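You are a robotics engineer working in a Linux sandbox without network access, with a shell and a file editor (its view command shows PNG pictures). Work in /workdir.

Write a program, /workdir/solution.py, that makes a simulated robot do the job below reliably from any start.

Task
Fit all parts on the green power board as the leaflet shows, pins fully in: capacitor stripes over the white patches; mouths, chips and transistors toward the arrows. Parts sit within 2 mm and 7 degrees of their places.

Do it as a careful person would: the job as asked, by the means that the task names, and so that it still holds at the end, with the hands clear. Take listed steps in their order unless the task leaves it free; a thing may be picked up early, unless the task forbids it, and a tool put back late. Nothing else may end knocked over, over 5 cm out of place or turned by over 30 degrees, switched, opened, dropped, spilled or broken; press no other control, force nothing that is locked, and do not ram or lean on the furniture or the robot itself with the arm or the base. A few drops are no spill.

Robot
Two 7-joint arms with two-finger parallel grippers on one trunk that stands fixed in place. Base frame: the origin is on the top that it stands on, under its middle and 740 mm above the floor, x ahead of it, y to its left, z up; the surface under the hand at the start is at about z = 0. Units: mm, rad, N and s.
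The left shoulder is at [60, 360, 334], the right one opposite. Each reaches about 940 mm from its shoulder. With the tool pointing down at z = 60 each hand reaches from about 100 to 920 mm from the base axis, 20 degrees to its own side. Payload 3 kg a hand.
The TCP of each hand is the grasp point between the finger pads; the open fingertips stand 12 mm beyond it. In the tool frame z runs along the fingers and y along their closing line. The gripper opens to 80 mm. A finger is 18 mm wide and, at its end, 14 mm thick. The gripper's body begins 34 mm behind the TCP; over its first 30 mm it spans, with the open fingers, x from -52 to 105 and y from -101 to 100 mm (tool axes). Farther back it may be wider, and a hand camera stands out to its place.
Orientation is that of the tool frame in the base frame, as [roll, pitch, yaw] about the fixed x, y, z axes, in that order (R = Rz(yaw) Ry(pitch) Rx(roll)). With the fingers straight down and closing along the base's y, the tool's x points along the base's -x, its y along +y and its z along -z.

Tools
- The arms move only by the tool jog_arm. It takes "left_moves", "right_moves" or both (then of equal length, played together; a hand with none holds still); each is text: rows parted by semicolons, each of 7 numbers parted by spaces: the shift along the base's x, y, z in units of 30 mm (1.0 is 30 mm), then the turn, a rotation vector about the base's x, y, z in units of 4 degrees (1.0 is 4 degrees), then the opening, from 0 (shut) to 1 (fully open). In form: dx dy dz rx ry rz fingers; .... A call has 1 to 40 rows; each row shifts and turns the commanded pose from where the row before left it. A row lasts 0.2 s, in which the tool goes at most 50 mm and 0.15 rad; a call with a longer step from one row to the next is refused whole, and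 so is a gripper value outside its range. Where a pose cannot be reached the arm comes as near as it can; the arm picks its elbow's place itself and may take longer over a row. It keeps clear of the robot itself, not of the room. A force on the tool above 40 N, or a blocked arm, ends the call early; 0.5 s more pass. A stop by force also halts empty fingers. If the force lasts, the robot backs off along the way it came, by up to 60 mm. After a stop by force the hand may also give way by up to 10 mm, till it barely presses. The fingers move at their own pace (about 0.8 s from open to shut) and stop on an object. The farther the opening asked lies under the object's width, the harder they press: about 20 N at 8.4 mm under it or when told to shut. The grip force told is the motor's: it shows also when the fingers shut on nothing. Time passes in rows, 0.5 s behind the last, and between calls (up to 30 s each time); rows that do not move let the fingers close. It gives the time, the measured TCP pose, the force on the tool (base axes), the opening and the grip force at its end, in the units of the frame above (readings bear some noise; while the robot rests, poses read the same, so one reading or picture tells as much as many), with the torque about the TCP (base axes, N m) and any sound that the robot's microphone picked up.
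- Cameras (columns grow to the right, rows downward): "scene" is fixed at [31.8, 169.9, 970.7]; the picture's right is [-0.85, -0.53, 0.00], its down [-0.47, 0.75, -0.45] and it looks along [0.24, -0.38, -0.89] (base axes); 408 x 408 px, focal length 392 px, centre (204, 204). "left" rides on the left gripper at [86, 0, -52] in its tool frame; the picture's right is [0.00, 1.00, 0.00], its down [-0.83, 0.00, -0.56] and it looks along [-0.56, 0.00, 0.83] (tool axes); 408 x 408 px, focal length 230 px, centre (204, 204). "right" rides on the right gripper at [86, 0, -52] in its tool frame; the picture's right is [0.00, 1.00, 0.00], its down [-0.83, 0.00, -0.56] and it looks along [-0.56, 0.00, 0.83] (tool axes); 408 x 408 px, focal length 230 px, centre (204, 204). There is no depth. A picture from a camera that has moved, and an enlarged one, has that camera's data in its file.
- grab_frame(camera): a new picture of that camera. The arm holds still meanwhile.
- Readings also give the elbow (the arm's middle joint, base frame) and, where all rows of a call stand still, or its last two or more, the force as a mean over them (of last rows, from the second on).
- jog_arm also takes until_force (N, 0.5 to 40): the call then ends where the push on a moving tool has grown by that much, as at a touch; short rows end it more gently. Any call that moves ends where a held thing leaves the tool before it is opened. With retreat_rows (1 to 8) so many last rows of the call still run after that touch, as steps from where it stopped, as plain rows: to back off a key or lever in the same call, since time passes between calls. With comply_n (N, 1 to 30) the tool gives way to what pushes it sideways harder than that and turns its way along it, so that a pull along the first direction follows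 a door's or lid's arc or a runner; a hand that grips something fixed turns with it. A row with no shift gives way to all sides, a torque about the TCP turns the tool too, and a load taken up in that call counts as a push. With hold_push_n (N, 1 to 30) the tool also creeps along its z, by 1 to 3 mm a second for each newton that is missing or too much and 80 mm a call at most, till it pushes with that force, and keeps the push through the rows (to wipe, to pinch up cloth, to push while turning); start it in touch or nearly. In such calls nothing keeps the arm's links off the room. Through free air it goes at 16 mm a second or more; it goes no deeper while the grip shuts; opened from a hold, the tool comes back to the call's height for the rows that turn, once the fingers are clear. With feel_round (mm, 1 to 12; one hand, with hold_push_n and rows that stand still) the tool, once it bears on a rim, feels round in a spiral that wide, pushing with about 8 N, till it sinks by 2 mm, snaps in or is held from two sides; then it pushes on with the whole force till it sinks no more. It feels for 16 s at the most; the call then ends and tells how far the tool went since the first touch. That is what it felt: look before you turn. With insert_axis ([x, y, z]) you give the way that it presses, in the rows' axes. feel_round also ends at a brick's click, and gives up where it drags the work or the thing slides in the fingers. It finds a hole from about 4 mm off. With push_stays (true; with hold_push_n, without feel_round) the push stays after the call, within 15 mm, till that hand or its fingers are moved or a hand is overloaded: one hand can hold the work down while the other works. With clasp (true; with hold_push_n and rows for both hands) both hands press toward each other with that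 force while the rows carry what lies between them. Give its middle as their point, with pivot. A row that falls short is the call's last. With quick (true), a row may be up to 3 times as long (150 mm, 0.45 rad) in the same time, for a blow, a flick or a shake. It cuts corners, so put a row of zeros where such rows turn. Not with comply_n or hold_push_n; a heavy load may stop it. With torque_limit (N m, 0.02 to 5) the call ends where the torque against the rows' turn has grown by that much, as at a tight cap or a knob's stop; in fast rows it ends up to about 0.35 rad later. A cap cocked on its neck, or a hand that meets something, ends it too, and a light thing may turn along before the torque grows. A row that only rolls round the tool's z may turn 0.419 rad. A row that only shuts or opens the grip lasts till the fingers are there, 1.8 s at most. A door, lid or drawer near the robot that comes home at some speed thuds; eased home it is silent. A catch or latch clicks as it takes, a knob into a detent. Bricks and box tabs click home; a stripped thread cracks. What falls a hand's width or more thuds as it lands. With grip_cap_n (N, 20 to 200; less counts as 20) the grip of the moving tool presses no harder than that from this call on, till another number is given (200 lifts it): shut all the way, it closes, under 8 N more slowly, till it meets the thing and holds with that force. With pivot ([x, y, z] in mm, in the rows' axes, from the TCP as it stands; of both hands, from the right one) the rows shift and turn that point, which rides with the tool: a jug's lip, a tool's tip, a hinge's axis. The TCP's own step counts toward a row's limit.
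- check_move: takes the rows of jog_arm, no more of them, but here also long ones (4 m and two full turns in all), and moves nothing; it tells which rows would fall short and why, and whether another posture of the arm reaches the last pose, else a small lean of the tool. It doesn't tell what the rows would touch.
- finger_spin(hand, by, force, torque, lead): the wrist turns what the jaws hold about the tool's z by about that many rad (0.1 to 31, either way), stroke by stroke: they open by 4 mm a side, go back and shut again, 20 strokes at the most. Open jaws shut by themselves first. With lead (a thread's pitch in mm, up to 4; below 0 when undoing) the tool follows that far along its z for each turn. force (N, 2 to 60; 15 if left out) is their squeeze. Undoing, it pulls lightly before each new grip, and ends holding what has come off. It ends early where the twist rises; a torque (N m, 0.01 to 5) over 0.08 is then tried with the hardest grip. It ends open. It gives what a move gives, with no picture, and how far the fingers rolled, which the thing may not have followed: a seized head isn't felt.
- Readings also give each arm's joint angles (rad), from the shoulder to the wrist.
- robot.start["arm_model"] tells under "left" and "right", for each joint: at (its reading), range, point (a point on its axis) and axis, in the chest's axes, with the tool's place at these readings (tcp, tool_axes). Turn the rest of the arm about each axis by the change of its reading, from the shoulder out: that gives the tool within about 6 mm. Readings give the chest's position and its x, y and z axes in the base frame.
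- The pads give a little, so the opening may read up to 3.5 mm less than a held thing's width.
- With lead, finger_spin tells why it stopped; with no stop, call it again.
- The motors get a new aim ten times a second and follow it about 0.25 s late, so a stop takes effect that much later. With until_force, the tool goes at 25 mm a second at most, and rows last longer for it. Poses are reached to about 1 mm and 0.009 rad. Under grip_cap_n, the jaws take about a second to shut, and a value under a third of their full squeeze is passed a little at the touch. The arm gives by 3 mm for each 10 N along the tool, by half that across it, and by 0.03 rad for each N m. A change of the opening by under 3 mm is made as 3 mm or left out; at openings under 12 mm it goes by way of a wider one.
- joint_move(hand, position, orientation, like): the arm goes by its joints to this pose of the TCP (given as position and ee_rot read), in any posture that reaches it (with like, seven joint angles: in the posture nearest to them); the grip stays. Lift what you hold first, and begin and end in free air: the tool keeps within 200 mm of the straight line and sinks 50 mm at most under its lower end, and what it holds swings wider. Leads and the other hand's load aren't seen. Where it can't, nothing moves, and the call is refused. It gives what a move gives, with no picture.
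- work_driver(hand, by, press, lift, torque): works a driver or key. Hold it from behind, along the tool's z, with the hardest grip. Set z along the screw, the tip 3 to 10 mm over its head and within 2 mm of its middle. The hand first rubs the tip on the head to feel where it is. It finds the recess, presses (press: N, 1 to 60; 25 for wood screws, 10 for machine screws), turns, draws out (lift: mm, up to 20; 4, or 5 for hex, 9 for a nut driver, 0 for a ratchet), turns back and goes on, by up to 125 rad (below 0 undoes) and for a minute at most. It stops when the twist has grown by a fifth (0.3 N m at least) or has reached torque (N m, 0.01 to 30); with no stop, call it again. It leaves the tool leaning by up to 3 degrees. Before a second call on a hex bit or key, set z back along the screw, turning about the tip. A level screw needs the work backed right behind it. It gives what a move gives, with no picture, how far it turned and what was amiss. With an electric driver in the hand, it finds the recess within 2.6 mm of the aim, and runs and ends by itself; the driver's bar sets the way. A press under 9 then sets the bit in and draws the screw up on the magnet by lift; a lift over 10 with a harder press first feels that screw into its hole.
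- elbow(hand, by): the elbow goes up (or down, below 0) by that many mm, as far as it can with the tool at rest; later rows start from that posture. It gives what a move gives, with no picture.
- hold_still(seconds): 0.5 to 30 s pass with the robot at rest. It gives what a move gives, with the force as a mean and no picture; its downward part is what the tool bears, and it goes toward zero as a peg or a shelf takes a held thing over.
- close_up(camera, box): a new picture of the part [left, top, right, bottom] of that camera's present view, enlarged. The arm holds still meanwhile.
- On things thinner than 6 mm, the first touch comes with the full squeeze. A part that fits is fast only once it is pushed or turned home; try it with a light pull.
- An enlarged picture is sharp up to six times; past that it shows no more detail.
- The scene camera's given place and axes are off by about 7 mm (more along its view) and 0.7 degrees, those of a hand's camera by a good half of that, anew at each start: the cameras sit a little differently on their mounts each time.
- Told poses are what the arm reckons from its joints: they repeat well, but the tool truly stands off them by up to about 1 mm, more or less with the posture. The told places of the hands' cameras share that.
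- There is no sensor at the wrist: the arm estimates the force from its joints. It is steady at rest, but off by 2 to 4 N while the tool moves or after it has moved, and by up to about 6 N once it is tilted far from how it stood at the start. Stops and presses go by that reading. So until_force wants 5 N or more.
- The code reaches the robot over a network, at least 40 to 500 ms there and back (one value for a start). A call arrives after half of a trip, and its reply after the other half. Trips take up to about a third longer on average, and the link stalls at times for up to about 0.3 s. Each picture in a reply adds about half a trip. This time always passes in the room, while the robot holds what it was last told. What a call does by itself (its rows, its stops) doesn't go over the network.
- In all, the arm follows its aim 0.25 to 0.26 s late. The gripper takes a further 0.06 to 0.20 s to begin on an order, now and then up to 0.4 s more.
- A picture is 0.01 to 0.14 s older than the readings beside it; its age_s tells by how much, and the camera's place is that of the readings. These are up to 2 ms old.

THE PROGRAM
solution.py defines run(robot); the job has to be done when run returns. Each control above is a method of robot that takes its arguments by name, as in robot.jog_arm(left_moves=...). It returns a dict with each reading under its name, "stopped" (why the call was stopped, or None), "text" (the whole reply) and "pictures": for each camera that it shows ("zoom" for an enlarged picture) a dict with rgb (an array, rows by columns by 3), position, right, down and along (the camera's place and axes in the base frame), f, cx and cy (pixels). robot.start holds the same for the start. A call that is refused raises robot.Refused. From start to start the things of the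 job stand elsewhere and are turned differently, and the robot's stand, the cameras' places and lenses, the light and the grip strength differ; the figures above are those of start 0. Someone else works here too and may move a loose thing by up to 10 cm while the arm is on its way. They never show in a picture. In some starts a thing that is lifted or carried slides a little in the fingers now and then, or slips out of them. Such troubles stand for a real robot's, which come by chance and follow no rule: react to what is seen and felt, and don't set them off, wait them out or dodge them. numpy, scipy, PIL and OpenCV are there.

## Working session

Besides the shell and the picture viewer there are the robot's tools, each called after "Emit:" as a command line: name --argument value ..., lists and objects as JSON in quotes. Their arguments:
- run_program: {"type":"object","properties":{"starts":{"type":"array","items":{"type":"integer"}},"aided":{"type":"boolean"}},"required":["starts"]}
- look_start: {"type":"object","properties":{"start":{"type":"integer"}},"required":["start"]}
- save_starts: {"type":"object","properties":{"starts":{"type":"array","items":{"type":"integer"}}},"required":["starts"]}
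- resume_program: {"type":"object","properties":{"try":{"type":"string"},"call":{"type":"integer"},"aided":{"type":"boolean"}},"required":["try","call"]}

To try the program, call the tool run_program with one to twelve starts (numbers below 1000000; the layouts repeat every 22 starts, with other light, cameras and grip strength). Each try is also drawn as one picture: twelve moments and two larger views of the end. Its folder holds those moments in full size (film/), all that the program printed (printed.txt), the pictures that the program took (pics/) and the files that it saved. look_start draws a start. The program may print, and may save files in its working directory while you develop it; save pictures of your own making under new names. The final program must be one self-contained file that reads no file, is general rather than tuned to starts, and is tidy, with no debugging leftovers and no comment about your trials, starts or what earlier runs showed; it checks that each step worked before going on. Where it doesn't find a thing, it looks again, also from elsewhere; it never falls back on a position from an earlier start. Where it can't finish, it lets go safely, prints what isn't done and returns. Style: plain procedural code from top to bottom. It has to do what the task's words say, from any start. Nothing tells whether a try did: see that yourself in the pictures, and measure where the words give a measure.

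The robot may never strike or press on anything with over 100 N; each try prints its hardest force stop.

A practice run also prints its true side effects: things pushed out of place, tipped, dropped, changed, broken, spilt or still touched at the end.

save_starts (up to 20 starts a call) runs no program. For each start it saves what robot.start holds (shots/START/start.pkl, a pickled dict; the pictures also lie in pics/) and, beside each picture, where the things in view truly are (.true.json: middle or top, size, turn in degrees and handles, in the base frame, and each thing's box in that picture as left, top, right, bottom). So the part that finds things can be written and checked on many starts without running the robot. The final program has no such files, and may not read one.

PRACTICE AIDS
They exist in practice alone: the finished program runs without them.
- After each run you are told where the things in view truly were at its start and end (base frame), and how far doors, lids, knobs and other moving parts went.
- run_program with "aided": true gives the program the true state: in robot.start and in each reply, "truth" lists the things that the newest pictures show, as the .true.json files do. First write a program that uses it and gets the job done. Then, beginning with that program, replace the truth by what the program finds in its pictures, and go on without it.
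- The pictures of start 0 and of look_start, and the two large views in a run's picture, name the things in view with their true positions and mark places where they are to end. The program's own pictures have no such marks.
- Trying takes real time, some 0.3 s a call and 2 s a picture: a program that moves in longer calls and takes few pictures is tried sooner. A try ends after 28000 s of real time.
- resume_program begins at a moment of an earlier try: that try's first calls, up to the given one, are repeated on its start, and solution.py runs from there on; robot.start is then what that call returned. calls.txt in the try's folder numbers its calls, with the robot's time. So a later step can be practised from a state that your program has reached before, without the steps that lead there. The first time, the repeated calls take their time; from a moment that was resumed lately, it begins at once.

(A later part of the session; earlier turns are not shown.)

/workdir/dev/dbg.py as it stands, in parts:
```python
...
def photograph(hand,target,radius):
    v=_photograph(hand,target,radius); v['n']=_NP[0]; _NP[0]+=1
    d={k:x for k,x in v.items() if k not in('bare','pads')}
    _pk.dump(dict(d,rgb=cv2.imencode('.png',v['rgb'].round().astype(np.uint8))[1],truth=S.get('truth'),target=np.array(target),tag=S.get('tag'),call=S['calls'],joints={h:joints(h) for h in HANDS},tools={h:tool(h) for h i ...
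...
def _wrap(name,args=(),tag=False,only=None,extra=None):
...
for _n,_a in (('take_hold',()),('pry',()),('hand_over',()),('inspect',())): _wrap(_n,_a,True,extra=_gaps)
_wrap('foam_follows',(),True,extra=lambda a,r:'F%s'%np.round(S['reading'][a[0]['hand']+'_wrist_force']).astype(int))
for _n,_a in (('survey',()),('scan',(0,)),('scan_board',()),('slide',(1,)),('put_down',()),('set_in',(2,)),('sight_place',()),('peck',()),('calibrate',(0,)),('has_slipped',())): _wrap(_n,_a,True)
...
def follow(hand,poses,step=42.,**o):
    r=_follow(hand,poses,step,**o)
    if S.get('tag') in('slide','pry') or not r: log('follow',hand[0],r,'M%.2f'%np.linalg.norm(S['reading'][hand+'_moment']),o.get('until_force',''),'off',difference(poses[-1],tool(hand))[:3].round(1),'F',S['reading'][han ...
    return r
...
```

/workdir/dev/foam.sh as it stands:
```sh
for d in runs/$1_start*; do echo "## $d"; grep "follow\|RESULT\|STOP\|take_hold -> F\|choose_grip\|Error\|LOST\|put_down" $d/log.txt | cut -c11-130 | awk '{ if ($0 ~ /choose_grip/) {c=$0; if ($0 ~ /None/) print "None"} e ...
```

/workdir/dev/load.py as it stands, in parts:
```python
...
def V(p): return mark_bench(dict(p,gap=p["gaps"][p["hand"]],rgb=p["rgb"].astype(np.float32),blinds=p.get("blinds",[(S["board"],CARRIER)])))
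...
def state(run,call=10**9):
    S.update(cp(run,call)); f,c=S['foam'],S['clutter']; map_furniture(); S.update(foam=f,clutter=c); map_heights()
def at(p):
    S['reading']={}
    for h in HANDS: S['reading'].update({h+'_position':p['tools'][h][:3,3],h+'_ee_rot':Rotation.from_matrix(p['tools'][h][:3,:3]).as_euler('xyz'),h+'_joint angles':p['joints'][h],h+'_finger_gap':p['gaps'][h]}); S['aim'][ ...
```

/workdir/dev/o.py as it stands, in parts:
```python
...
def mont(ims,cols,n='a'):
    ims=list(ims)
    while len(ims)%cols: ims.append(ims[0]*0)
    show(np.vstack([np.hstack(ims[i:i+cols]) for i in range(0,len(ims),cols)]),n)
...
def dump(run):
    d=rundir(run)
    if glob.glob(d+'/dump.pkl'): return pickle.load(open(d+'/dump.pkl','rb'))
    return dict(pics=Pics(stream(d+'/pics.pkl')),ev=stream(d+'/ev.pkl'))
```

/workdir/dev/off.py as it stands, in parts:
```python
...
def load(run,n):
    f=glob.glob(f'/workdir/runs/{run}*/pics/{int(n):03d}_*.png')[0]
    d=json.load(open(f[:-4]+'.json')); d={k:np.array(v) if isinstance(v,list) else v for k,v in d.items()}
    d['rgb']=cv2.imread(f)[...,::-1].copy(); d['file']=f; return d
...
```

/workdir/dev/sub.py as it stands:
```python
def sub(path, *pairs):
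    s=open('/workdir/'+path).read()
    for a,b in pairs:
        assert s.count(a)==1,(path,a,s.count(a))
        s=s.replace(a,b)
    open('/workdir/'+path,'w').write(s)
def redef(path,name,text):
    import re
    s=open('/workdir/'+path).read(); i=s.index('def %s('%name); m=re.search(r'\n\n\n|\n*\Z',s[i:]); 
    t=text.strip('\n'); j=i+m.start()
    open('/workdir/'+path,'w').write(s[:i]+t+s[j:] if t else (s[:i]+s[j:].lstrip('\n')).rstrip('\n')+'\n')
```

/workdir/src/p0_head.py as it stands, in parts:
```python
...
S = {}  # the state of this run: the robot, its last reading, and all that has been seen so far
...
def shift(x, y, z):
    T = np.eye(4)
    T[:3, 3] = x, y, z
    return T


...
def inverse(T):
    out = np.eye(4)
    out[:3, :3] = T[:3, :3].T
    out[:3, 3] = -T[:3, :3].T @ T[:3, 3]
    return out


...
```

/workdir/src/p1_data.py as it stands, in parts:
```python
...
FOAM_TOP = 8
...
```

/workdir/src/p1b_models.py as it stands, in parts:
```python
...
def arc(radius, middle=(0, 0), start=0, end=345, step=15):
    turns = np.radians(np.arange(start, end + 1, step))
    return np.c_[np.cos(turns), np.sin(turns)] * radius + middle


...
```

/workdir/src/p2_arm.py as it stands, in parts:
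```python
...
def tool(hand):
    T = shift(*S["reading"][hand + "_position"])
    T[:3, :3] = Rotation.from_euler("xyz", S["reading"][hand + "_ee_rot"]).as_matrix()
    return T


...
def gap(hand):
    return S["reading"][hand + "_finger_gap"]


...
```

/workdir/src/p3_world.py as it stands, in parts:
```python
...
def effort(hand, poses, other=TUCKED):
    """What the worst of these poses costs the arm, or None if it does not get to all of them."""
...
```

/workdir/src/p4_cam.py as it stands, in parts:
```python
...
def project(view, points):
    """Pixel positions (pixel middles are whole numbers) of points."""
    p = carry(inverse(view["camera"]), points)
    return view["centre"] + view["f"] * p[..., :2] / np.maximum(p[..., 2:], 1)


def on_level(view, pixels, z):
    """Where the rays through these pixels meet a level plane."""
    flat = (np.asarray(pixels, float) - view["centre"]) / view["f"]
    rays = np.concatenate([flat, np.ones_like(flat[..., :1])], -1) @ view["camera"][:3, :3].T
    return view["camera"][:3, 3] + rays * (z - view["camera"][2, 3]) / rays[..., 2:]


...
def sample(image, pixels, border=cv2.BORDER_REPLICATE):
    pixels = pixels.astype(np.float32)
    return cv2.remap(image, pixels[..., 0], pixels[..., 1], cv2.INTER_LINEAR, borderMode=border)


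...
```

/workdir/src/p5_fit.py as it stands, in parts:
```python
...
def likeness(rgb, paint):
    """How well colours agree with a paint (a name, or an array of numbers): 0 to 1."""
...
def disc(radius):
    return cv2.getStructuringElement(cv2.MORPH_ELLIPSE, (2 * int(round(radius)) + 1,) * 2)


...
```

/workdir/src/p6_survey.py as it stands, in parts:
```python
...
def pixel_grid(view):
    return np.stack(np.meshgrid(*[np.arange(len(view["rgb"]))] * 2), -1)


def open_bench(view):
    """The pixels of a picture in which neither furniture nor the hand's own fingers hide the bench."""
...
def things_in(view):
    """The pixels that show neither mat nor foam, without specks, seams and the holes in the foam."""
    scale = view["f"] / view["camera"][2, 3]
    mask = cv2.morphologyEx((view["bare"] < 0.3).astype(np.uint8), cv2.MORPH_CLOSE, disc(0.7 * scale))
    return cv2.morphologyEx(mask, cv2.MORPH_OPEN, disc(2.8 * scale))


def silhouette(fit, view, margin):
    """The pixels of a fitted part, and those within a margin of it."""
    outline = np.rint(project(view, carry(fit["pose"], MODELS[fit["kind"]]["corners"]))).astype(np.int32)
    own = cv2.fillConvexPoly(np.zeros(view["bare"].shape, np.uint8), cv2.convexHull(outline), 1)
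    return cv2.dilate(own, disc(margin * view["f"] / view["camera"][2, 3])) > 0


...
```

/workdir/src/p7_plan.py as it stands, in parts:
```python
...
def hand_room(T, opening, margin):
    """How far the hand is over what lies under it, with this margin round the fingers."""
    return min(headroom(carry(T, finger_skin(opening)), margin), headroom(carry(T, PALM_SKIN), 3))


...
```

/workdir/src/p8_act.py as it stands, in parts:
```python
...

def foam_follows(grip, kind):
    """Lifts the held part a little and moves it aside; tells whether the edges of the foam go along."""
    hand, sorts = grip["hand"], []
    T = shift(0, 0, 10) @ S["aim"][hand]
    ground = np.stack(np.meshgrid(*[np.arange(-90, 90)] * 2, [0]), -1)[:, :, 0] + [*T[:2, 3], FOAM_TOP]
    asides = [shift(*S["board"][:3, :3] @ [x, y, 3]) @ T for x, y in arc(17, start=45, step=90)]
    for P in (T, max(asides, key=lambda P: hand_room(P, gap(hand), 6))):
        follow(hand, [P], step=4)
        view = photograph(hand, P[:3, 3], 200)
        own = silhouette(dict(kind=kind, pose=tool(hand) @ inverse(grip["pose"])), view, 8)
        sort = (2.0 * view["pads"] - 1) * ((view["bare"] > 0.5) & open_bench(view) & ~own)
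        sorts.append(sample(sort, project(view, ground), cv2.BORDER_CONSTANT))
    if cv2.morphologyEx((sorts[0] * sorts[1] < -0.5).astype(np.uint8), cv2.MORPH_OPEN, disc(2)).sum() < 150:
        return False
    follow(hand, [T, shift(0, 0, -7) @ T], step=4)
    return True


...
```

Emit:
run_program --starts '[4,5,10,13,14,16,18,20]' --aided true

```text
start 4: the program ran to its end; ended at 231 s after 95 calls; force stops 2, the hardest at 40 N; side effects: none; picture: runs/024_start4/film.png
truly, at the start (base frame, mm): fuse holder middle [265.0, -494.0, 15.0], turned 112.0 degrees; yellow film capacitor middle [168.0, -129.0, 6.0], turned -38.0 degrees; yellow film capacitor middle [496.0, 246.0, 6.0], turned 34.0 degrees; blue relay middle [446.0, 174.0, 17.0], turned -113.0 degrees; green terminal middle [330.0, 271.0, 7.0], turned -14.0 degrees; orange terminal middle [312.0, -306.0, 7.0], turned 179.0 degrees; drum inductor middle [445.0, -184.0, 9.0], turned -166.0 degrees; drum inductor middle [605.0, -396.0, 9.0], turned -1.0 degrees; small capacitor middle [480.0, -559.0, 8.0], turned 14.0 degrees; small capacitor middle [136.0, 227.0, 8.0], turned -82.0 degrees; small capacitor middle [145.0, 82.0, 8.0], turned 7.0 degrees; ring choke middle [139.0, 149.0, 17.0], turned 88.0 degrees; large transformer middle [489.0, -283.0, 18.0], turned 152.0 degrees; red control card middle [320.0, -531.0, 10.0], turned -76.0 degrees; large capacitor middle [267.0, 11.0, 20.0], turned 73.0 degrees; large capacitor middle [503.0, -220.0, 13.0], turned -77.0 degrees
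truly, at the end (base frame, mm): fuse holder middle [446.0, 13.0, 6.0], turned 156.0 degrees; yellow film capacitor middle [168.0, -129.0, 6.0], turned -38.0 degrees; yellow film capacitor middle [496.0, 246.0, 6.0], turned 34.0 degrees; blue relay middle [439.0, -80.0, 13.0], turned -113.0 degrees; green terminal middle [330.0, 271.0, 7.0], turned -14.0 degrees; orange terminal middle [312.0, -306.0, 7.0], turned 179.0 degrees; drum inductor middle [445.0, -184.0, 9.0], turned -166.0 degrees; drum inductor middle [605.0, -396.0, 9.0], turned -1.0 degrees; small capacitor middle [480.0, -559.0, 8.0], turned 14.0 degrees; small capacitor middle [136.0, 227.0, 8.0], turned -82.0 degrees; small capacitor middle [404.0, -44.0, 15.0], turned 22.0 degrees; small capacitor middle [145.0, 82.0, 8.0], turned 7.0 degrees; ring choke middle [139.0, 149.0, 17.0], turned 88.0 degrees; large transformer middle [489.0, -283.0, 18.0], turned 152.0 degrees; red control card middle [320.0, -533.0, 9.0], turned -79.0 degrees; large capacitor middle [267.0, 11.0, 20.0], turned 73.0 degrees

start 5: the program ran to its end; ended at 244 s after 117 calls; force stops 0; side effects: none; picture: runs/024_start5/film.png
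truly, at the start (base frame, mm): fuse holder middle [489.0, -610.0, 6.0], turned -143.0 degrees; yellow film capacitor middle [420.0, -528.0, 6.0], turned -110.0 degrees; blue relay middle [332.0, -370.0, 13.0], turned -42.0 degrees; green terminal middle [276.0, -229.0, 16.0], turned -91.0 degrees; orange terminal middle [136.0, -925.0, 7.0], turned 158.0 degrees; drum inductor middle [287.0, -987.0, 9.0], turned -134.0 degrees; drum inductor middle [492.0, -709.0, 9.0], turned -106.0 degrees; small capacitor middle [452.0, -645.0, 8.0], turned -7.0 degrees; small capacitor middle [474.0, -572.0, 8.0], turned 121.0 degrees; small capacitor middle [344.0, -22.0, 8.0], turned 123.0 degrees; small capacitor middle [405.0, -323.0, 19.0], turned -26.0 degrees; ring choke middle [284.0, -339.0, 19.0], turned -29.0 degrees; large transformer middle [199.0, -646.0, 18.0], turned 112.0 degrees; red control card middle [431.0, -610.0, 4.0], turned -154.0 degrees; large capacitor middle [465.0, -394.0, 13.0], turned -133.0 degrees; large capacitor middle [141.0, -737.0, 13.0], turned -16.0 degrees
truly, at the end (base frame, mm): fuse holder middle [489.0, -610.0, 6.0], turned -143.0 degrees; yellow film capacitor middle [420.0, -528.0, 6.0], turned -110.0 degrees; yellow film capacitor middle [163.0, -265.0, 6.0], turned -18.0 degrees; blue relay middle [332.0, -370.0, 13.0], turned -42.0 degrees; orange terminal middle [136.0, -925.0, 7.0], turned 158.0 degrees; drum inductor middle [287.0, -987.0, 9.0], turned -134.0 degrees; drum inductor middle [492.0, -709.0, 9.0], turned -106.0 degrees; small capacitor middle [452.0, -645.0, 8.0], turned -7.0 degrees; small capacitor middle [474.0, -572.0, 8.0], turned 121.0 degrees; small capacitor middle [344.0, -22.0, 8.0], turned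 123.0 degrees; ring choke middle [201.0, -141.0, 17.0], turned -29.0 degrees; large transformer middle [199.0, -646.0, 18.0], turned 112.0 degrees; red control card middle [431.0, -610.0, 4.0], turned -154.0 degrees; large capacitor middle [465.0, -394.0, 13.0], turned -133.0 degrees; large capacitor middle [141.0, -737.0, 13.0], turned -16.0 degrees; heat sink middle [129.0, -174.0, 7.0], turned 142.0 degrees

start 10: the program ran to its end; ended at 201 s after 95 calls; force stops 0; side effects: none; picture: runs/024_start10/film.png
truly, at the start (base frame, mm): fuse holder middle [412.0, -339.0, 9.0], turned 44.0 degrees; yellow film capacitor middle [156.0, -225.0, 6.0], turned -3.0 degrees; yellow film capacitor middle [436.0, -190.0, 6.0], turned -162.0 degrees; blue relay middle [381.0, -60.0, 16.0], turned -152.0 degrees; green terminal middle [122.0, -105.0, 7.0], turned 134.0 degrees; orange terminal middle [396.0, -502.0, 16.0], turned -85.0 degrees; drum inductor middle [295.0, -394.0, 12.0], turned -168.0 degrees; drum inductor middle [518.0, -502.0, 9.0], turned -42.0 degrees; small capacitor middle [453.0, -270.0, 8.0], turned 12.0 degrees; small capacitor middle [521.0, 47.0, 8.0], turned -162.0 degrees; small capacitor middle [509.0, -270.0, 8.0], turned -47.0 degrees; small capacitor middle [501.0, 14.0, 8.0], turned -87.0 degrees; ring choke middle [527.0, -135.0, 17.0], turned 163.0 degrees; large transformer middle [182.0, -409.0, 18.0], turned 90.0 degrees; large capacitor middle [176.0, -188.0, 13.0], turned 41.0 degrees; large capacitor middle [187.0, -235.0, 13.0], turned -37.0 degrees
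truly, at the end (base frame, mm): fuse holder middle [412.0, -339.0, 9.0], turned 44.0 degrees; yellow film capacitor middle [436.0, -190.0, 6.0], turned -162.0 degrees; green terminal middle [122.0, -105.0, 7.0], turned 134.0 degrees; orange terminal middle [194.0, 1.0, 7.0], turned -85.0 degrees; drum inductor middle [518.0, -502.0, 9.0], turned -42.0 degrees; small capacitor middle [453.0, -270.0, 8.0], turned 12.0 degrees; small capacitor middle [521.0, 47.0, 8.0], turned -162.0 degrees; small capacitor middle [509.0, -270.0, 8.0], turned -47.0 degrees; small capacitor middle [501.0, 14.0, 8.0], turned -87.0 degrees; ring choke middle [527.0, -135.0, 17.0], turned 163.0 degrees; heat sink middle [130.0, 74.0, 7.0], turned 65.0 degrees; heat sink middle [424.0, -279.0, 7.0], turned -70.0 degrees; pink parts carrier middle [355.0, 43.0, 4.0], turned -90.0 degrees; charger board middle [281.0, 215.0, 9.0], turned -89.0 degrees; charger board middle [419.0, 213.0, 9.0], turned -89.0 degrees

start 13: the program ran to its end; ended at 185 s after 93 calls; force stops 0; side effects: none; picture: runs/024_start13/film.png
truly, at the start (base frame, mm): fuse holder middle [477.0, -59.0, 6.0], turned -129.0 degrees; yellow film capacitor middle [173.0, -3.0, 6.0], turned 73.0 degrees; yellow film capacitor middle [148.0, 228.0, 6.0], turned 16.0 degrees; blue relay middle [96.0, 27.0, 13.0], turned -147.0 degrees; green terminal middle [266.0, 170.0, 16.0], turned -68.0 degrees; orange terminal middle [425.0, -475.0, 7.0], turned 113.0 degrees; drum inductor middle [503.0, -164.0, 9.0], turned -173.0 degrees; drum inductor middle [523.0, -335.0, 9.0], turned -27.0 degrees; small capacitor middle [419.0, -28.0, 8.0], turned 141.0 degrees; small capacitor middle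 [457.0, 114.0, 8.0], turned -148.0 degrees; small capacitor middle [63.0, 136.0, 8.0], turned -171.0 degrees; small capacitor middle [149.0, -60.0, 8.0], turned -124.0 degrees; ring choke middle [516.0, -83.0, 17.0], turned -114.0 degrees; large transformer middle [260.0, -207.0, 20.0], turned 152.0 degrees; red control card middle [338.0, -201.0, 7.0], turned -17.0 degrees; large capacitor middle [439.0, 43.0, 13.0], turned -149.0 degrees
truly, at the end (base frame, mm): fuse holder middle [477.0, -59.0, 6.0], turned -129.0 degrees; yellow film capacitor middle [173.0, -3.0, 6.0], turned 73.0 degrees; yellow film capacitor middle [148.0, 228.0, 6.0], turned 16.0 degrees; blue relay middle [96.0, 27.0, 13.0], turned -147.0 degrees; orange terminal middle [425.0, -475.0, 7.0], turned 113.0 degrees; drum inductor middle [503.0, -164.0, 9.0], turned -173.0 degrees; drum inductor middle [523.0, -335.0, 9.0], turned -27.0 degrees; small capacitor middle [419.0, -28.0, 8.0], turned 141.0 degrees; small capacitor middle [457.0, 114.0, 8.0], turned -148.0 degrees; small capacitor middle [63.0, 136.0, 8.0], turned -171.0 degrees; small capacitor middle [149.0, -60.0, 8.0], turned -124.0 degrees; ring choke middle [516.0, -83.0, 17.0], turned -114.0 degrees; large transformer middle [439.0, -117.0, 18.0], turned -163.0 degrees; red control card middle [339.0, -201.0, 7.0], turned -17.0 degrees; large capacitor middle [439.0, 43.0, 13.0], turned -149.0 degrees; large capacitor middle [57.0, -172.0, 13.0], turned 101.0 degrees

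start 14: the program ran to its end; ended at 192 s after 97 calls; force stops 1, the hardest at 40 N; side effects: none; picture: runs/024_start14/film.png
truly, at the start (base frame, mm): fuse holder middle [242.0, -715.0, 6.0], turned -131.0 degrees; yellow film capacitor middle [120.0, -154.0, 6.0], turned 25.0 degrees; yellow film capacitor middle [515.0, -243.0, 6.0], turned 46.0 degrees; blue relay middle [165.0, -101.0, 13.0], turned -91.0 degrees; green terminal middle [457.0, -105.0, 7.0], turned 177.0 degrees; orange terminal middle [346.0, -407.0, 7.0], turned 89.0 degrees; drum inductor middle [318.0, -426.0, 17.0], turned 180.0 degrees; drum inductor middle [430.0, -386.0, 9.0], turned -40.0 degrees; small capacitor middle [430.0, -258.0, 8.0], turned -150.0 degrees; small capacitor middle [470.0, -59.0, 8.0], turned 178.0 degrees; small capacitor middle [151.0, -182.0, 8.0], turned 5.0 degrees; small capacitor middle [436.0, -164.0, 8.0], turned -128.0 degrees; ring choke middle [473.0, -180.0, 17.0], turned -144.0 degrees; large transformer middle [451.0, -636.0, 21.0], turned 30.0 degrees; large capacitor middle [73.0, -112.0, 13.0], turned -60.0 degrees; large capacitor middle [516.0, -584.0, 12.0], turned 83.0 degrees
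truly, at the end (base frame, mm): yellow film capacitor middle [120.0, -154.0, 6.0], turned 25.0 degrees; yellow film capacitor middle [515.0, -243.0, 6.0], turned 46.0 degrees; blue relay middle [165.0, -101.0, 13.0], turned -91.0 degrees; green terminal middle [457.0, -105.0, 7.0], turned 177.0 degrees; drum inductor middle [199.0, 6.0, 12.0], turned 179.0 degrees; small capacitor middle [470.0, -59.0, 8.0], turned 178.0 degrees; small capacitor middle [151.0, -182.0, 8.0], turned 5.0 degrees; small capacitor middle [436.0, -164.0, 8.0], turned -128.0 degrees; ring choke middle [473.0, -180.0, 17.0], turned -144.0 degrees; large transformer middle [201.0, 58.0, 18.0], turned -119.0 degrees; large capacitor middle [73.0, -112.0, 13.0], turned -60.0 degrees; large capacitor middle [516.0, -584.0, 12.0], turned 83.0 degrees; heat sink middle [503.0, 15.0, 11.0], turned 30.0 degrees; pink parts carrier middle [360.0, 64.0, 4.0], turned -90.0 degrees; charger board middle [281.0, 215.0, 9.0], turned -89.0 degrees; charger board middle [419.0, 213.0, 9.0], turned -89.0 degrees

start 16: the program ran to its end; ended at 193 s after 95 calls; force stops 0; side effects: none; picture: runs/024_start16/film.png
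truly, at the start (base frame, mm): fuse holder middle [257.0, -155.0, 14.0], turned 99.0 degrees; yellow film capacitor middle [165.0, 157.0, 6.0], turned 121.0 degrees; yellow film capacitor middle [213.0, 382.0, 14.0], turned 102.0 degrees; blue relay middle [527.0, 43.0, 13.0], turned 179.0 degrees; green terminal middle [487.0, 160.0, 7.0], turned 153.0 degrees; orange terminal middle [143.0, 6.0, 7.0], turned 179.0 degrees; drum inductor middle [129.0, -64.0, 9.0], turned 142.0 degrees; drum inductor middle [442.0, 98.0, 9.0], turned -117.0 degrees; small capacitor middle [431.0, -45.0, 8.0], turned 148.0 degrees; small capacitor middle [193.0, 200.0, 8.0], turned -101.0 degrees; small capacitor middle [462.0, 214.0, 8.0], turned 128.0 degrees; small capacitor middle [302.0, 320.0, 18.0], turned 0.0 degrees; ring choke middle [529.0, 94.0, 17.0], turned -75.0 degrees; large transformer middle [427.0, -355.0, 18.0], turned -82.0 degrees; red control card middle [516.0, -80.0, 4.0], turned 129.0 degrees; large capacitor middle [144.0, 112.0, 13.0], turned 6.0 degrees
truly, at the end (base frame, mm): fuse holder middle [427.0, 18.0, 6.0], turned 99.0 degrees; yellow film capacitor middle [165.0, 157.0, 6.0], turned 121.0 degrees; yellow film capacitor middle [207.0, 381.0, 9.0], turned 90.0 degrees; blue relay middle [527.0, 43.0, 13.0], turned 179.0 degrees; green terminal middle [487.0, 160.0, 7.0], turned 153.0 degrees; orange terminal middle [143.0, 6.0, 7.0], turned 179.0 degrees; drum inductor middle [129.0, -64.0, 9.0], turned 142.0 degrees; drum inductor middle [442.0, 98.0, 9.0], turned -117.0 degrees; small capacitor middle [431.0, -45.0, 8.0], turned 148.0 degrees; small capacitor middle [193.0, 200.0, 8.0], turned -101.0 degrees; small capacitor middle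 [462.0, 214.0, 8.0], turned 128.0 degrees; small capacitor middle [499.0, -18.0, 8.0], turned -84.0 degrees; ring choke middle [529.0, 94.0, 17.0], turned -75.0 degrees; red control card middle [516.0, -80.0, 4.0], turned 129.0 degrees; large capacitor middle [144.0, 112.0, 13.0], turned 6.0 degrees; large capacitor middle [155.0, -146.0, 13.0], turned -127.0 degrees

start 18: the program ran to its end; ended at 138 s after 71 calls; force stops 0; side effects: pb carrier0 was pushed out of place; picture: runs/024_start18/film.png
truly, at the start (base frame, mm): fuse holder middle [104.0, -248.0, 6.0], turned 150.0 degrees; yellow film capacitor middle [575.0, 251.0, 6.0], turned 119.0 degrees; yellow film capacitor middle [485.0, 149.0, 6.0], turned 38.0 degrees; blue relay middle [431.0, 23.0, 13.0], turned -162.0 degrees; green terminal middle [493.0, 39.0, 7.0], turned -111.0 degrees; orange terminal middle [280.0, -207.0, 7.0], turned -9.0 degrees; drum inductor middle [514.0, -258.0, 9.0], turned 63.0 degrees; drum inductor middle [219.0, -469.0, 9.0], turned 107.0 degrees; small capacitor middle [487.0, -172.0, 8.0], turned 124.0 degrees; small capacitor middle [485.0, 116.0, 8.0], turned 147.0 degrees; small capacitor middle [197.0, 42.0, 8.0], turned -96.0 degrees; small capacitor middle [503.0, 190.0, 8.0], turned -161.0 degrees; ring choke middle [225.0, 144.0, 20.0], turned 29.0 degrees; large transformer middle [446.0, -159.0, 18.0], turned -79.0 degrees; red control card middle [238.0, -196.0, 20.0], turned 68.0 degrees; large capacitor middle [360.0, 125.0, 12.0], turned -179.0 degrees
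truly, at the end (base frame, mm): fuse holder middle [104.0, -248.0, 6.0], turned 150.0 degrees; yellow film capacitor middle [575.0, 251.0, 6.0], turned 119.0 degrees; yellow film capacitor middle [485.0, 149.0, 6.0], turned 38.0 degrees; blue relay middle [430.0, 22.0, 13.0], turned -161.0 degrees; green terminal middle [493.0, 39.0, 7.0], turned -111.0 degrees; orange terminal middle [280.0, -207.0, 7.0], turned -9.0 degrees; small capacitor middle [485.0, 116.0, 8.0], turned 147.0 degrees; small capacitor middle [197.0, 42.0, 8.0], turned -96.0 degrees; small capacitor middle [502.0, 190.0, 8.0], turned 18.0 degrees; ring choke middle [440.0, 82.0, 48.0], turned 73.0 degrees; red control card middle [238.0, -196.0, 20.0], turned 68.0 degrees; large capacitor middle [356.0, 122.0, 12.0], turned 1.0 degrees; heat sink middle [508.0, -88.0, 7.0], turned 118.0 degrees; heat sink middle [320.0, -208.0, 12.0], turned -37.0 degrees; pink parts carrier middle [429.0, 119.0, 26.0], turned -32.0 degrees; leaflet middle [667.0, -19.0, 133.0], turned -92.0 degrees

start 20: the program ran to its end; ended at 238 s after 98 calls; force stops 1, the hardest at 40 N; side effects: none; picture: runs/024_start20/film.png
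truly, at the start (base frame, mm): fuse holder middle [440.0, -29.0, 6.0], turned 65.0 degrees; yellow film capacitor middle [444.0, -85.0, 6.0], turned 154.0 degrees; yellow film capacitor middle [144.0, 252.0, 6.0], turned -171.0 degrees; blue relay middle [531.0, 71.0, 13.0], turned 95.0 degrees; green terminal middle [539.0, 231.0, 7.0], turned -147.0 degrees; orange terminal middle [144.0, -125.0, 7.0], turned -108.0 degrees; drum inductor middle [530.0, -341.0, 9.0], turned 102.0 degrees; drum inductor middle [300.0, -444.0, 9.0], turned -79.0 degrees; small capacitor middle [158.0, -166.0, 8.0], turned -117.0 degrees; small capacitor middle [218.0, 351.0, 8.0], turned -22.0 degrees; small capacitor middle [531.0, 20.0, 8.0], turned 92.0 degrees; small capacitor middle [171.0, 196.0, 8.0], turned 125.0 degrees; ring choke middle [179.0, 78.0, 17.0], turned -24.0 degrees; large transformer middle [427.0, -190.0, 18.0], turned 30.0 degrees; red control card middle [437.0, 81.0, 4.0], turned -169.0 degrees; large capacitor middle [264.0, 329.0, 24.0], turned -93.0 degrees
truly, at the end (base frame, mm): fuse holder middle [440.0, -29.0, 6.0], turned 65.0 degrees; yellow film capacitor middle [444.0, -85.0, 6.0], turned 154.0 degrees; yellow film capacitor middle [144.0, 252.0, 6.0], turned -171.0 degrees; blue relay middle [531.0, 71.0, 13.0], turned 95.0 degrees; green terminal middle [539.0, 231.0, 7.0], turned -147.0 degrees; orange terminal middle [144.0, -125.0, 7.0], turned -108.0 degrees; drum inductor middle [530.0, -341.0, 9.0], turned 102.0 degrees; small capacitor middle [158.0, -166.0, 8.0], turned -117.0 degrees; small capacitor middle [218.0, 351.0, 8.0], turned -22.0 degrees; small capacitor middle [531.0, 20.0, 8.0], turned 92.0 degrees; small capacitor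 middle [171.0, 196.0, 8.0], turned 125.0 degrees; ring choke middle [179.0, 78.0, 17.0], turned -24.0 degrees; large transformer middle [427.0, -190.0, 18.0], turned 30.0 degrees; red control card middle [437.0, 81.0, 4.0], turned -169.0 degrees; large capacitor middle [477.0, 20.0, 16.0], turned -114.0 degrees; large capacitor middle [526.0, -189.0, 13.0], turned -163.0 degrees
```

```bash
cd /workdir; bash dev/foam.sh 024
```

```text
## runs/024_start10
{l pryR w13+10 c-2.3 -0.2 -0.1 13.9 sl3 cl-0} 
 follow l True M0.42 F [-1.3, 1.1, 8.0] 
 foam_follows -> False F[-1 -2 -1] p20-21 
 put_down -> None 
 RESULT relay tries 0 moved
{r pryR w16+10 c-1.8 0.0 0.1 13.4 sl1 cl90} 
 follow r True M0.34 F [-1.8, 2.1, 14.0] 
 foam_follows -> False F[1 1 1] p24-25 
 put_down -> None 
 RESULT orange terminal tries 0 moved
## runs/024_start13
{r pryR w13+10 c-2.3 0.0 -0.0 13.4 sl1 cl180} 
 follow r True M0.23 F [0.1, -1.3, 9.9] 
 foam_follows -> False F[ 0 -1 -1] p20-21 
 put_down -> None 
 RESULT green terminal tries 0 moved
{l pryR w37+10 c-1.0 -0.1 2.4 17.5 sl18 cl90} 
 follow l True M0.20 F [0.4, 1.6, 8.7] 
 foam_follows -> False F[ 1 -1 -3] p24-25 
 put_down -> None 
 RESULT transformer tries 0 moved
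## runs/024_start14
{r pryR w18+10 c-0.6 -0.7 1.2 15.4 sl15 cl120} 
 STOP jog_arm pry row 21 (right hand): the force on the tool passed its li
 follow r False M0.12 F [-0.1, 0.6, 4.4] 
 follow r True M0.50 F [1.0, 8.2, 20.1] 
 foam_follows -> False F[-1 2 1] p20-21 
 put_down -> None 
 RESULT drum inductor tries 0 moved
{r pryR w36+10 c-0.3 -0.0 3.1 18.5 sl20 cl-90} 
 follow r True M0.68 F [3.0, 0.5, 5.2] 
 foam_follows -> False F[ 1 0 -2] p24-25 
 put_down -> None 
 RESULT transformer tries 0 moved
## runs/024_start16
{l pryR w32+10 c-1.8 -0.1 0.0 13.5 sl0 cl-90} 
 follow l True M0.14 F [2.8, 4.2, 5.2] 
 foam_follows -> False F[-1 3 -3] p20-21 
 follow l False M0.25 7 F [-0.4, 1.7, -0.9] 
 put_down -> None 
 RESULT fuse holder tries 0 moved
{r pryR w16+10 c-2.9 0.1 0.1 13.5 sl1 cl45} 
 follow r True M0.02 F [-2.1, -3.1, 6.6] 
 foam_follows -> False F[-1 1 0] p24-25 
 put_down -> None 
 RESULT small capacitor tries 0 moved
## runs/024_start18
{r pryR w18+10 c-2.1 0.0 -0.5 13.6 sl2 cl180} 
 follow r True M0.47 F [-0.7, -4.0, 10.1] 
 foam_follows -> False F[ 1 2 -3] p20-21 
 follow r False M0.26 12 F [1.8, 1.1, 1.2] 
 follow r False M0.21 12 F [1.0, 1.2, 0.2] 
 put_down -> None 
 RESULT ring choke tries 0 moved
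## runs/024_start20
{r pryR w25+10 c-1.8 0.8 0.7 15.2 sl11 cl-135} 
 STOP jog_arm pry row 19 (right hand): the force on the tool passed its li
 follow r False M0.16 F [-0.5, 0.2, 3.6] 
 follow r True M0.21 F [-3.1, 2.6, 8.4] 
 foam_follows -> True F[-1 -1 5] p20-21 
{r pryR w34+10 c-1.6 1.3 -0.5 13.5 sl18 cl58} 
 follow r False M0.19 F [1.1, 3.6, 1.8] 
 follow r False M0.22 F [1.2, 3.5, 1.8] 
 follow r False M0.20 F [1.1, 3.6, 1.8] 
 follow r False M0.22 F [1.1, 3.4, 1.8] 
 follow r False M0.41 F [-0.3, 0.8, -1.7] right hand out of reach, approa
 foam_follows -> False F[ 0 1 -2] p25-26 
 put_down -> None 
 RESULT large capacitor tries 1 moved
## runs/024_start4
{r pryR w12+10 c-1.3 3.4 -0.1 16.3 sl28 cl-0} 
 STOP jog_arm pry row 25 (right hand): the force on the tool passed its li
 follow r False M0.17 F [1.1, -2.2, 3.2] 
 follow r True M0.40 F [5.2, 1.7, 19.6] 
 foam_follows -> False F[1 1 1] p20-21 
 put_down -> None 
 RESULT fuse holder tries 0 moved
{l pryR w29+10 c-1.9 0.0 0.1 13.4 sl2 cl90} 
 STOP jog_arm pry row 13 (left hand): the torque grew by the amount asked;
 follow l False M0.41 F [-0.5, -0.7, 0.0] 
 STOP jog_arm pry row 24 (left hand): the force on the tool passed its lim
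 follow l False M0.42 F [2.3, 2.7, 2.1] 
 follow l True M0.42 F [-4.8, 2.1, 10.0] 
 foam_follows -> False F[1 0 1] p24-25 
 follow l False M0.25 7 F [1.0, 1.3, 2.2] 
 put_down -> None 
 RESULT relay tries 0 moved
## runs/024_start5
{l pryR w13+10 c-2.3 0.0 0.0 13.5 sl1 cl0} 
 follow l True M0.17 F [0.3, 1.7, 10.8] 
 foam_follows -> False F[ 0 -2 1] p20-21 
 put_down -> None 
 RESULT green terminal tries 0 moved
{l pryR w16+10 c-2.5 0.1 -0.1 13.4 sl2 cl-45} 
 follow l True M0.29 F [-1.4, 0.2, 7.5] 
 follow l False M0.23 F [1.1, -0.9, 0.2] left hand out of reach, approach
 foam_follows -> False F[ 1 -1 0] p24-25 
 put_down -> None 
 RESULT small capacitor tries 0 moved
{l pryR w18+10 c-2.1 -0.1 -0.2 14.8 sl1 cl-0} 
 follow l True M0.45 F [0.0, 5.0, 10.5] 
 foam_follows -> False F[-1 -1 1] p28-29 
 put_down -> None 
 RESULT ring choke tries 0 moved
```

```bash
cd /workdir; cat > /tmp/t.py <<'E'
exec(open('/workdir/dev/load.py').read())
ims=[]
for run in ('024_start18','024_start20'):
    D=dump(run); e=[e for e in D['ev'] if e[0]=='foam_follows'][0]; grip,kind=e[1]; state(run,e[3]); hand=grip['hand']; sorts=[]
    T=D['pics'][e[6]]['tools'][hand]
    ground = np.stack(np.meshgrid(*[np.arange(-90, 90)] * 2, [0]), -1)[:, :, 0] + [*T[:2, 3], FOAM_TOP]
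    for n in (e[6],e[6]+1):
        p=D['pics'][n]; at(p); view=V(p); print(tool(hand)[:3,3])
        own = silhouette(dict(kind=kind, pose=tool(hand) @ inverse(grip["pose"])), view, 8)
        sort = (2.0 * view["pads"] - 1) * ((view["bare"] > 0.5) & open_bench(view) & ~own)
        sorts.append(sample(sort, project(view, ground), cv2.BORDER_CONSTANT)); ims.append(cv2.resize(p['rgb'],(300,300)))
    ims.append(cv2.resize(np.dstack([sorts[0],sorts[1],sorts[1]])*100+128,(300,300)))
    ims.append(cv2.resize(np.dstack([sort]*3)*100+128,(300,300)))
mont(ims,4)
E
python3 /tmp/t.py
```

```text
[222.6 150.2  33.3]
[234.8 137.6  37.3]
[257.6 322.4  36.9]
[270.2 310.3  40.5]
```

View /workdir/v/a.png

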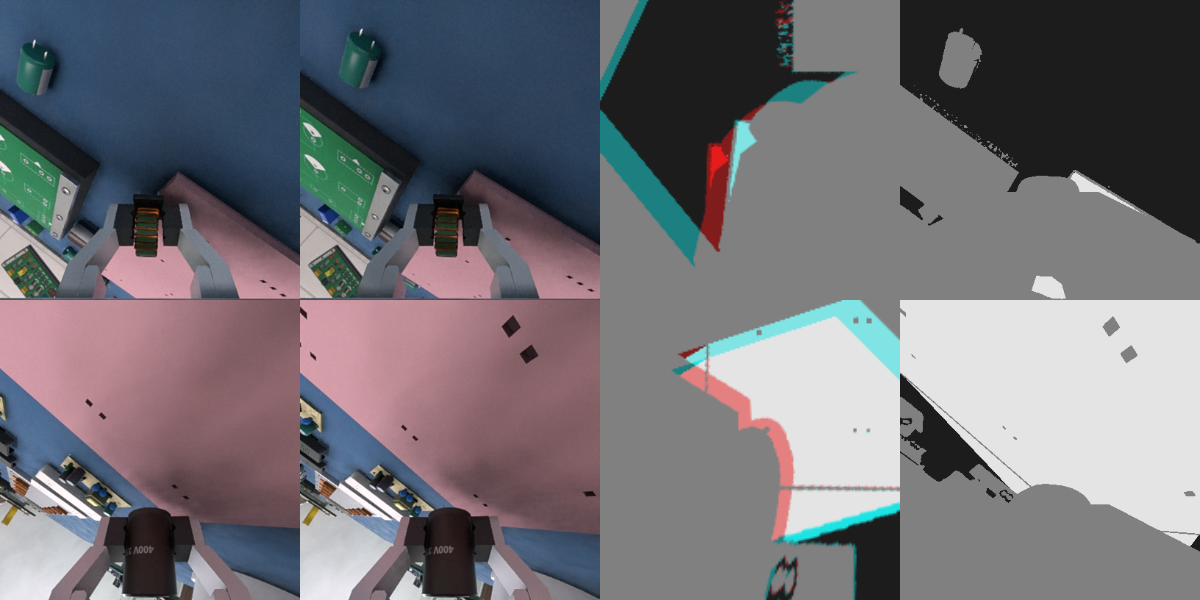

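```bash
cd /workdir; cat > /tmp/e.py <<'E'
exec(open('/workdir/dev/sub.py').read())
redef('src/p8_act.py','foam_follows','''
def foam_shift(before, after):
    """How far the foam round the hand goes along with it between two pictures: near 0 not at all, near 1 wholly."""
    ground = on_level(before, pixel_grid(before), FOAM_TOP)
    there = project(after, ground)
    clear = 1 - cv2.dilate(things_in(before) & things_in(after), disc(4))
    near = np.linalg.norm(ground - before["tool"][:3, 3], axis=2) < 80
    near &= (clear & sample(clear, there, cv2.BORDER_CONSTANT)) > 0
    first, second = (likeness(cv2.GaussianBlur(view["rgb"], (0, 0), 1.5), "foam") > 0.5 for view in (before, after))
    unlike_bench = (first != (sample(second.astype(np.uint8), there) > 0))[near].sum()
    return unlike_bench / (unlike_bench + (first != second)[near].sum() + 1)


def foam_follows(hand):
    """Lifts the held part a little and moves it aside; tells whether the foam goes along."""
    T, views = shift(0, 0, 10) @ S["aim"][hand], []
    asides = [shift(*S["board"][:3, :3] @ [x, y, 3]) @ T for x, y in arc(17, start=45, step=90)]
    for P in (T, max(asides, key=lambda P: min(hand_room(P, gap(hand), 6), 5) - 9 * (effort(hand, [P]) is None))):
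        follow(hand, [P], step=4)
        views.append(photograph(hand, P[:3, 3], 200))
    if foam_shift(*views) < 0.5:
        return False
    follow(hand, [T, shift(0, 0, -7) @ T], step=4)
    return True
''')
sub('src/p8_act.py',('foam_follows(grip, kind):\n        let_go','foam_follows(hand):\n        let_go'))
sub('dev/dbg.py',("S['reading'][a[0]['hand']+'_wrist_force']).astype(int))","S['reading'][a[0]+'_wrist_force']).astype(int)); _wrap('foam_shift')"))
E
python3 /tmp/e.py; cat > /tmp/t.py <<'E'
exec(open('/workdir/dev/load.py').read())
for s in (4,5,10,13,14,16,18,20):
    run='024_start%d'%s; D=dump(run)
    for e in D['ev']:
        if e[0]=='foam_follows':
            state(run,e[3]); print(s,e[1][1],'%.2f'%foam_shift(V(D['pics'][e[6]]),V(D['pics'][e[6]+1])))
E
python3 /tmp/t.py; grep -n "" runs/024_start20/log.txt | sed -n '/=====/,$p' | cut -c1-170
```

```text
4 fuse holder 0.07
4 relay 0.01
5 green terminal 0.02
5 small capacitor 0.05
5 ring choke 0.12
10 relay 0.13
10 orange terminal 0.45
13 green terminal 0.06
13 transformer 0.08
14 drum inductor 0.03
14 transformer 0.08
16 fuse holder 0.21
16 small capacitor 0.04
18 ring choke 0.85
20 large capacitor 0.20
20 large capacitor 0.73
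12:  44  113  ===== <large c 264 329 26 t0 s1 c0.00 e0.00 p0.00>
13:  47  120  examine <large c 264 329 26 t0 s1 c0.00 e0.00 p0.00> -> [[4 <large c 263 329 26 t0 s143 c0.69 e0.46 p0.00>] pic18] T:d1 dz-0 t0 p18-18 
14:  47  120  choose_grip -> {r pryR w25+10 c-1.9 1.0 1.0 15.4 sl15 cl-135}   
15:  51  135  look_again -> <large c 263 330 26 t4 s362 c0.73 e0.38 p0.00> T:d1 dz0 t0 p19-19 
16:  51  135  choose_grip -> {r pryR w25+10 c-1.8 0.8 0.7 15.2 sl11 cl-135}   
17:  55  144  take_hold -> True g79.9/24.5  
18:  56  149   STOP jog_arm pry stopped in row 19 (right hand): the force on the tool passed its limit at 40 N (the readings are from after th [231. 360. 437.] [261. 328.
19:  56  149   follow r False M0.16  off [ 3.9  4.6 -0.8] F [-0.5, 0.2, 3.6] 
20:  57  155   follow r True M0.21  off [-0.1  0.9  4.5] F [-3.1, 2.6, 8.4] 
21:  57  155  pry -> None g79.9/24.5  
22:  62  162  foam_follows -> True F[-1 -1  5] p20-21 
23:  68  173  examine <large c 263 329 26 t0 s143 c0.69 e0.46 p0.00> -> [[4 <large c 264 315 26 t1 s154 c0.87 e0.37 p0.00>] pic22] T:d7 dz-3 t20 p22-22 
24:  68  173  choose_grip -> {r pryR w25+10 c-1.3 0.0 -0.1 13.5 sl1 cl-150}   
25:  72  183  look_again -> <large c 265 323 28 t20 s408 c0.64 e0.52 p0.00> T:d1 dz-1 t20 p23-23 
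26:  72  183  choose_grip -> {r pryR w34+10 c-0.7 1.3 -0.5 13.5 sl18 cl59}   
27:  77  194  look_again -> <large c 265 321 28 t20 s474 c0.73 e0.53 p0.00> T:d1 dz-1 t20 p24-24 
28:  77  194  choose_grip -> {r pryR w34+10 c-1.6 1.3 -0.5 13.5 sl18 cl58}   
29:  81  202  take_hold -> True g79.9/24.1  
30:  82  211   follow r False M0.19  off [1.4 1.4 1.4] F [1.1, 3.6, 1.8] 
31:  83  214   follow r False M0.22  off [1.4 1.5 1.4] F [1.2, 3.5, 1.8] 
32:  84  216   follow r False M0.20  off [1.4 1.5 1.4] F [1.1, 3.6, 1.8] 
33:  85  218   follow r False M0.22  off [1.4 1.5 1.4] F [1.1, 3.4, 1.8] 
34:  85  218  pry -> None g79.9/24.1  
35:  88  221   follow r False M0.41  off [11.9 11.6 -5.7] F [-0.3, 0.8, -1.7] right hand out of reach, approached as far as the arm can: row 1 (row 1: the arm would meet 
36:  89  221  foam_follows -> False F[ 0  1 -2] p25-26 
37:  98  238  put_down -> None   
38:  98  238  RESULT large capacitor tries 1 moved
```

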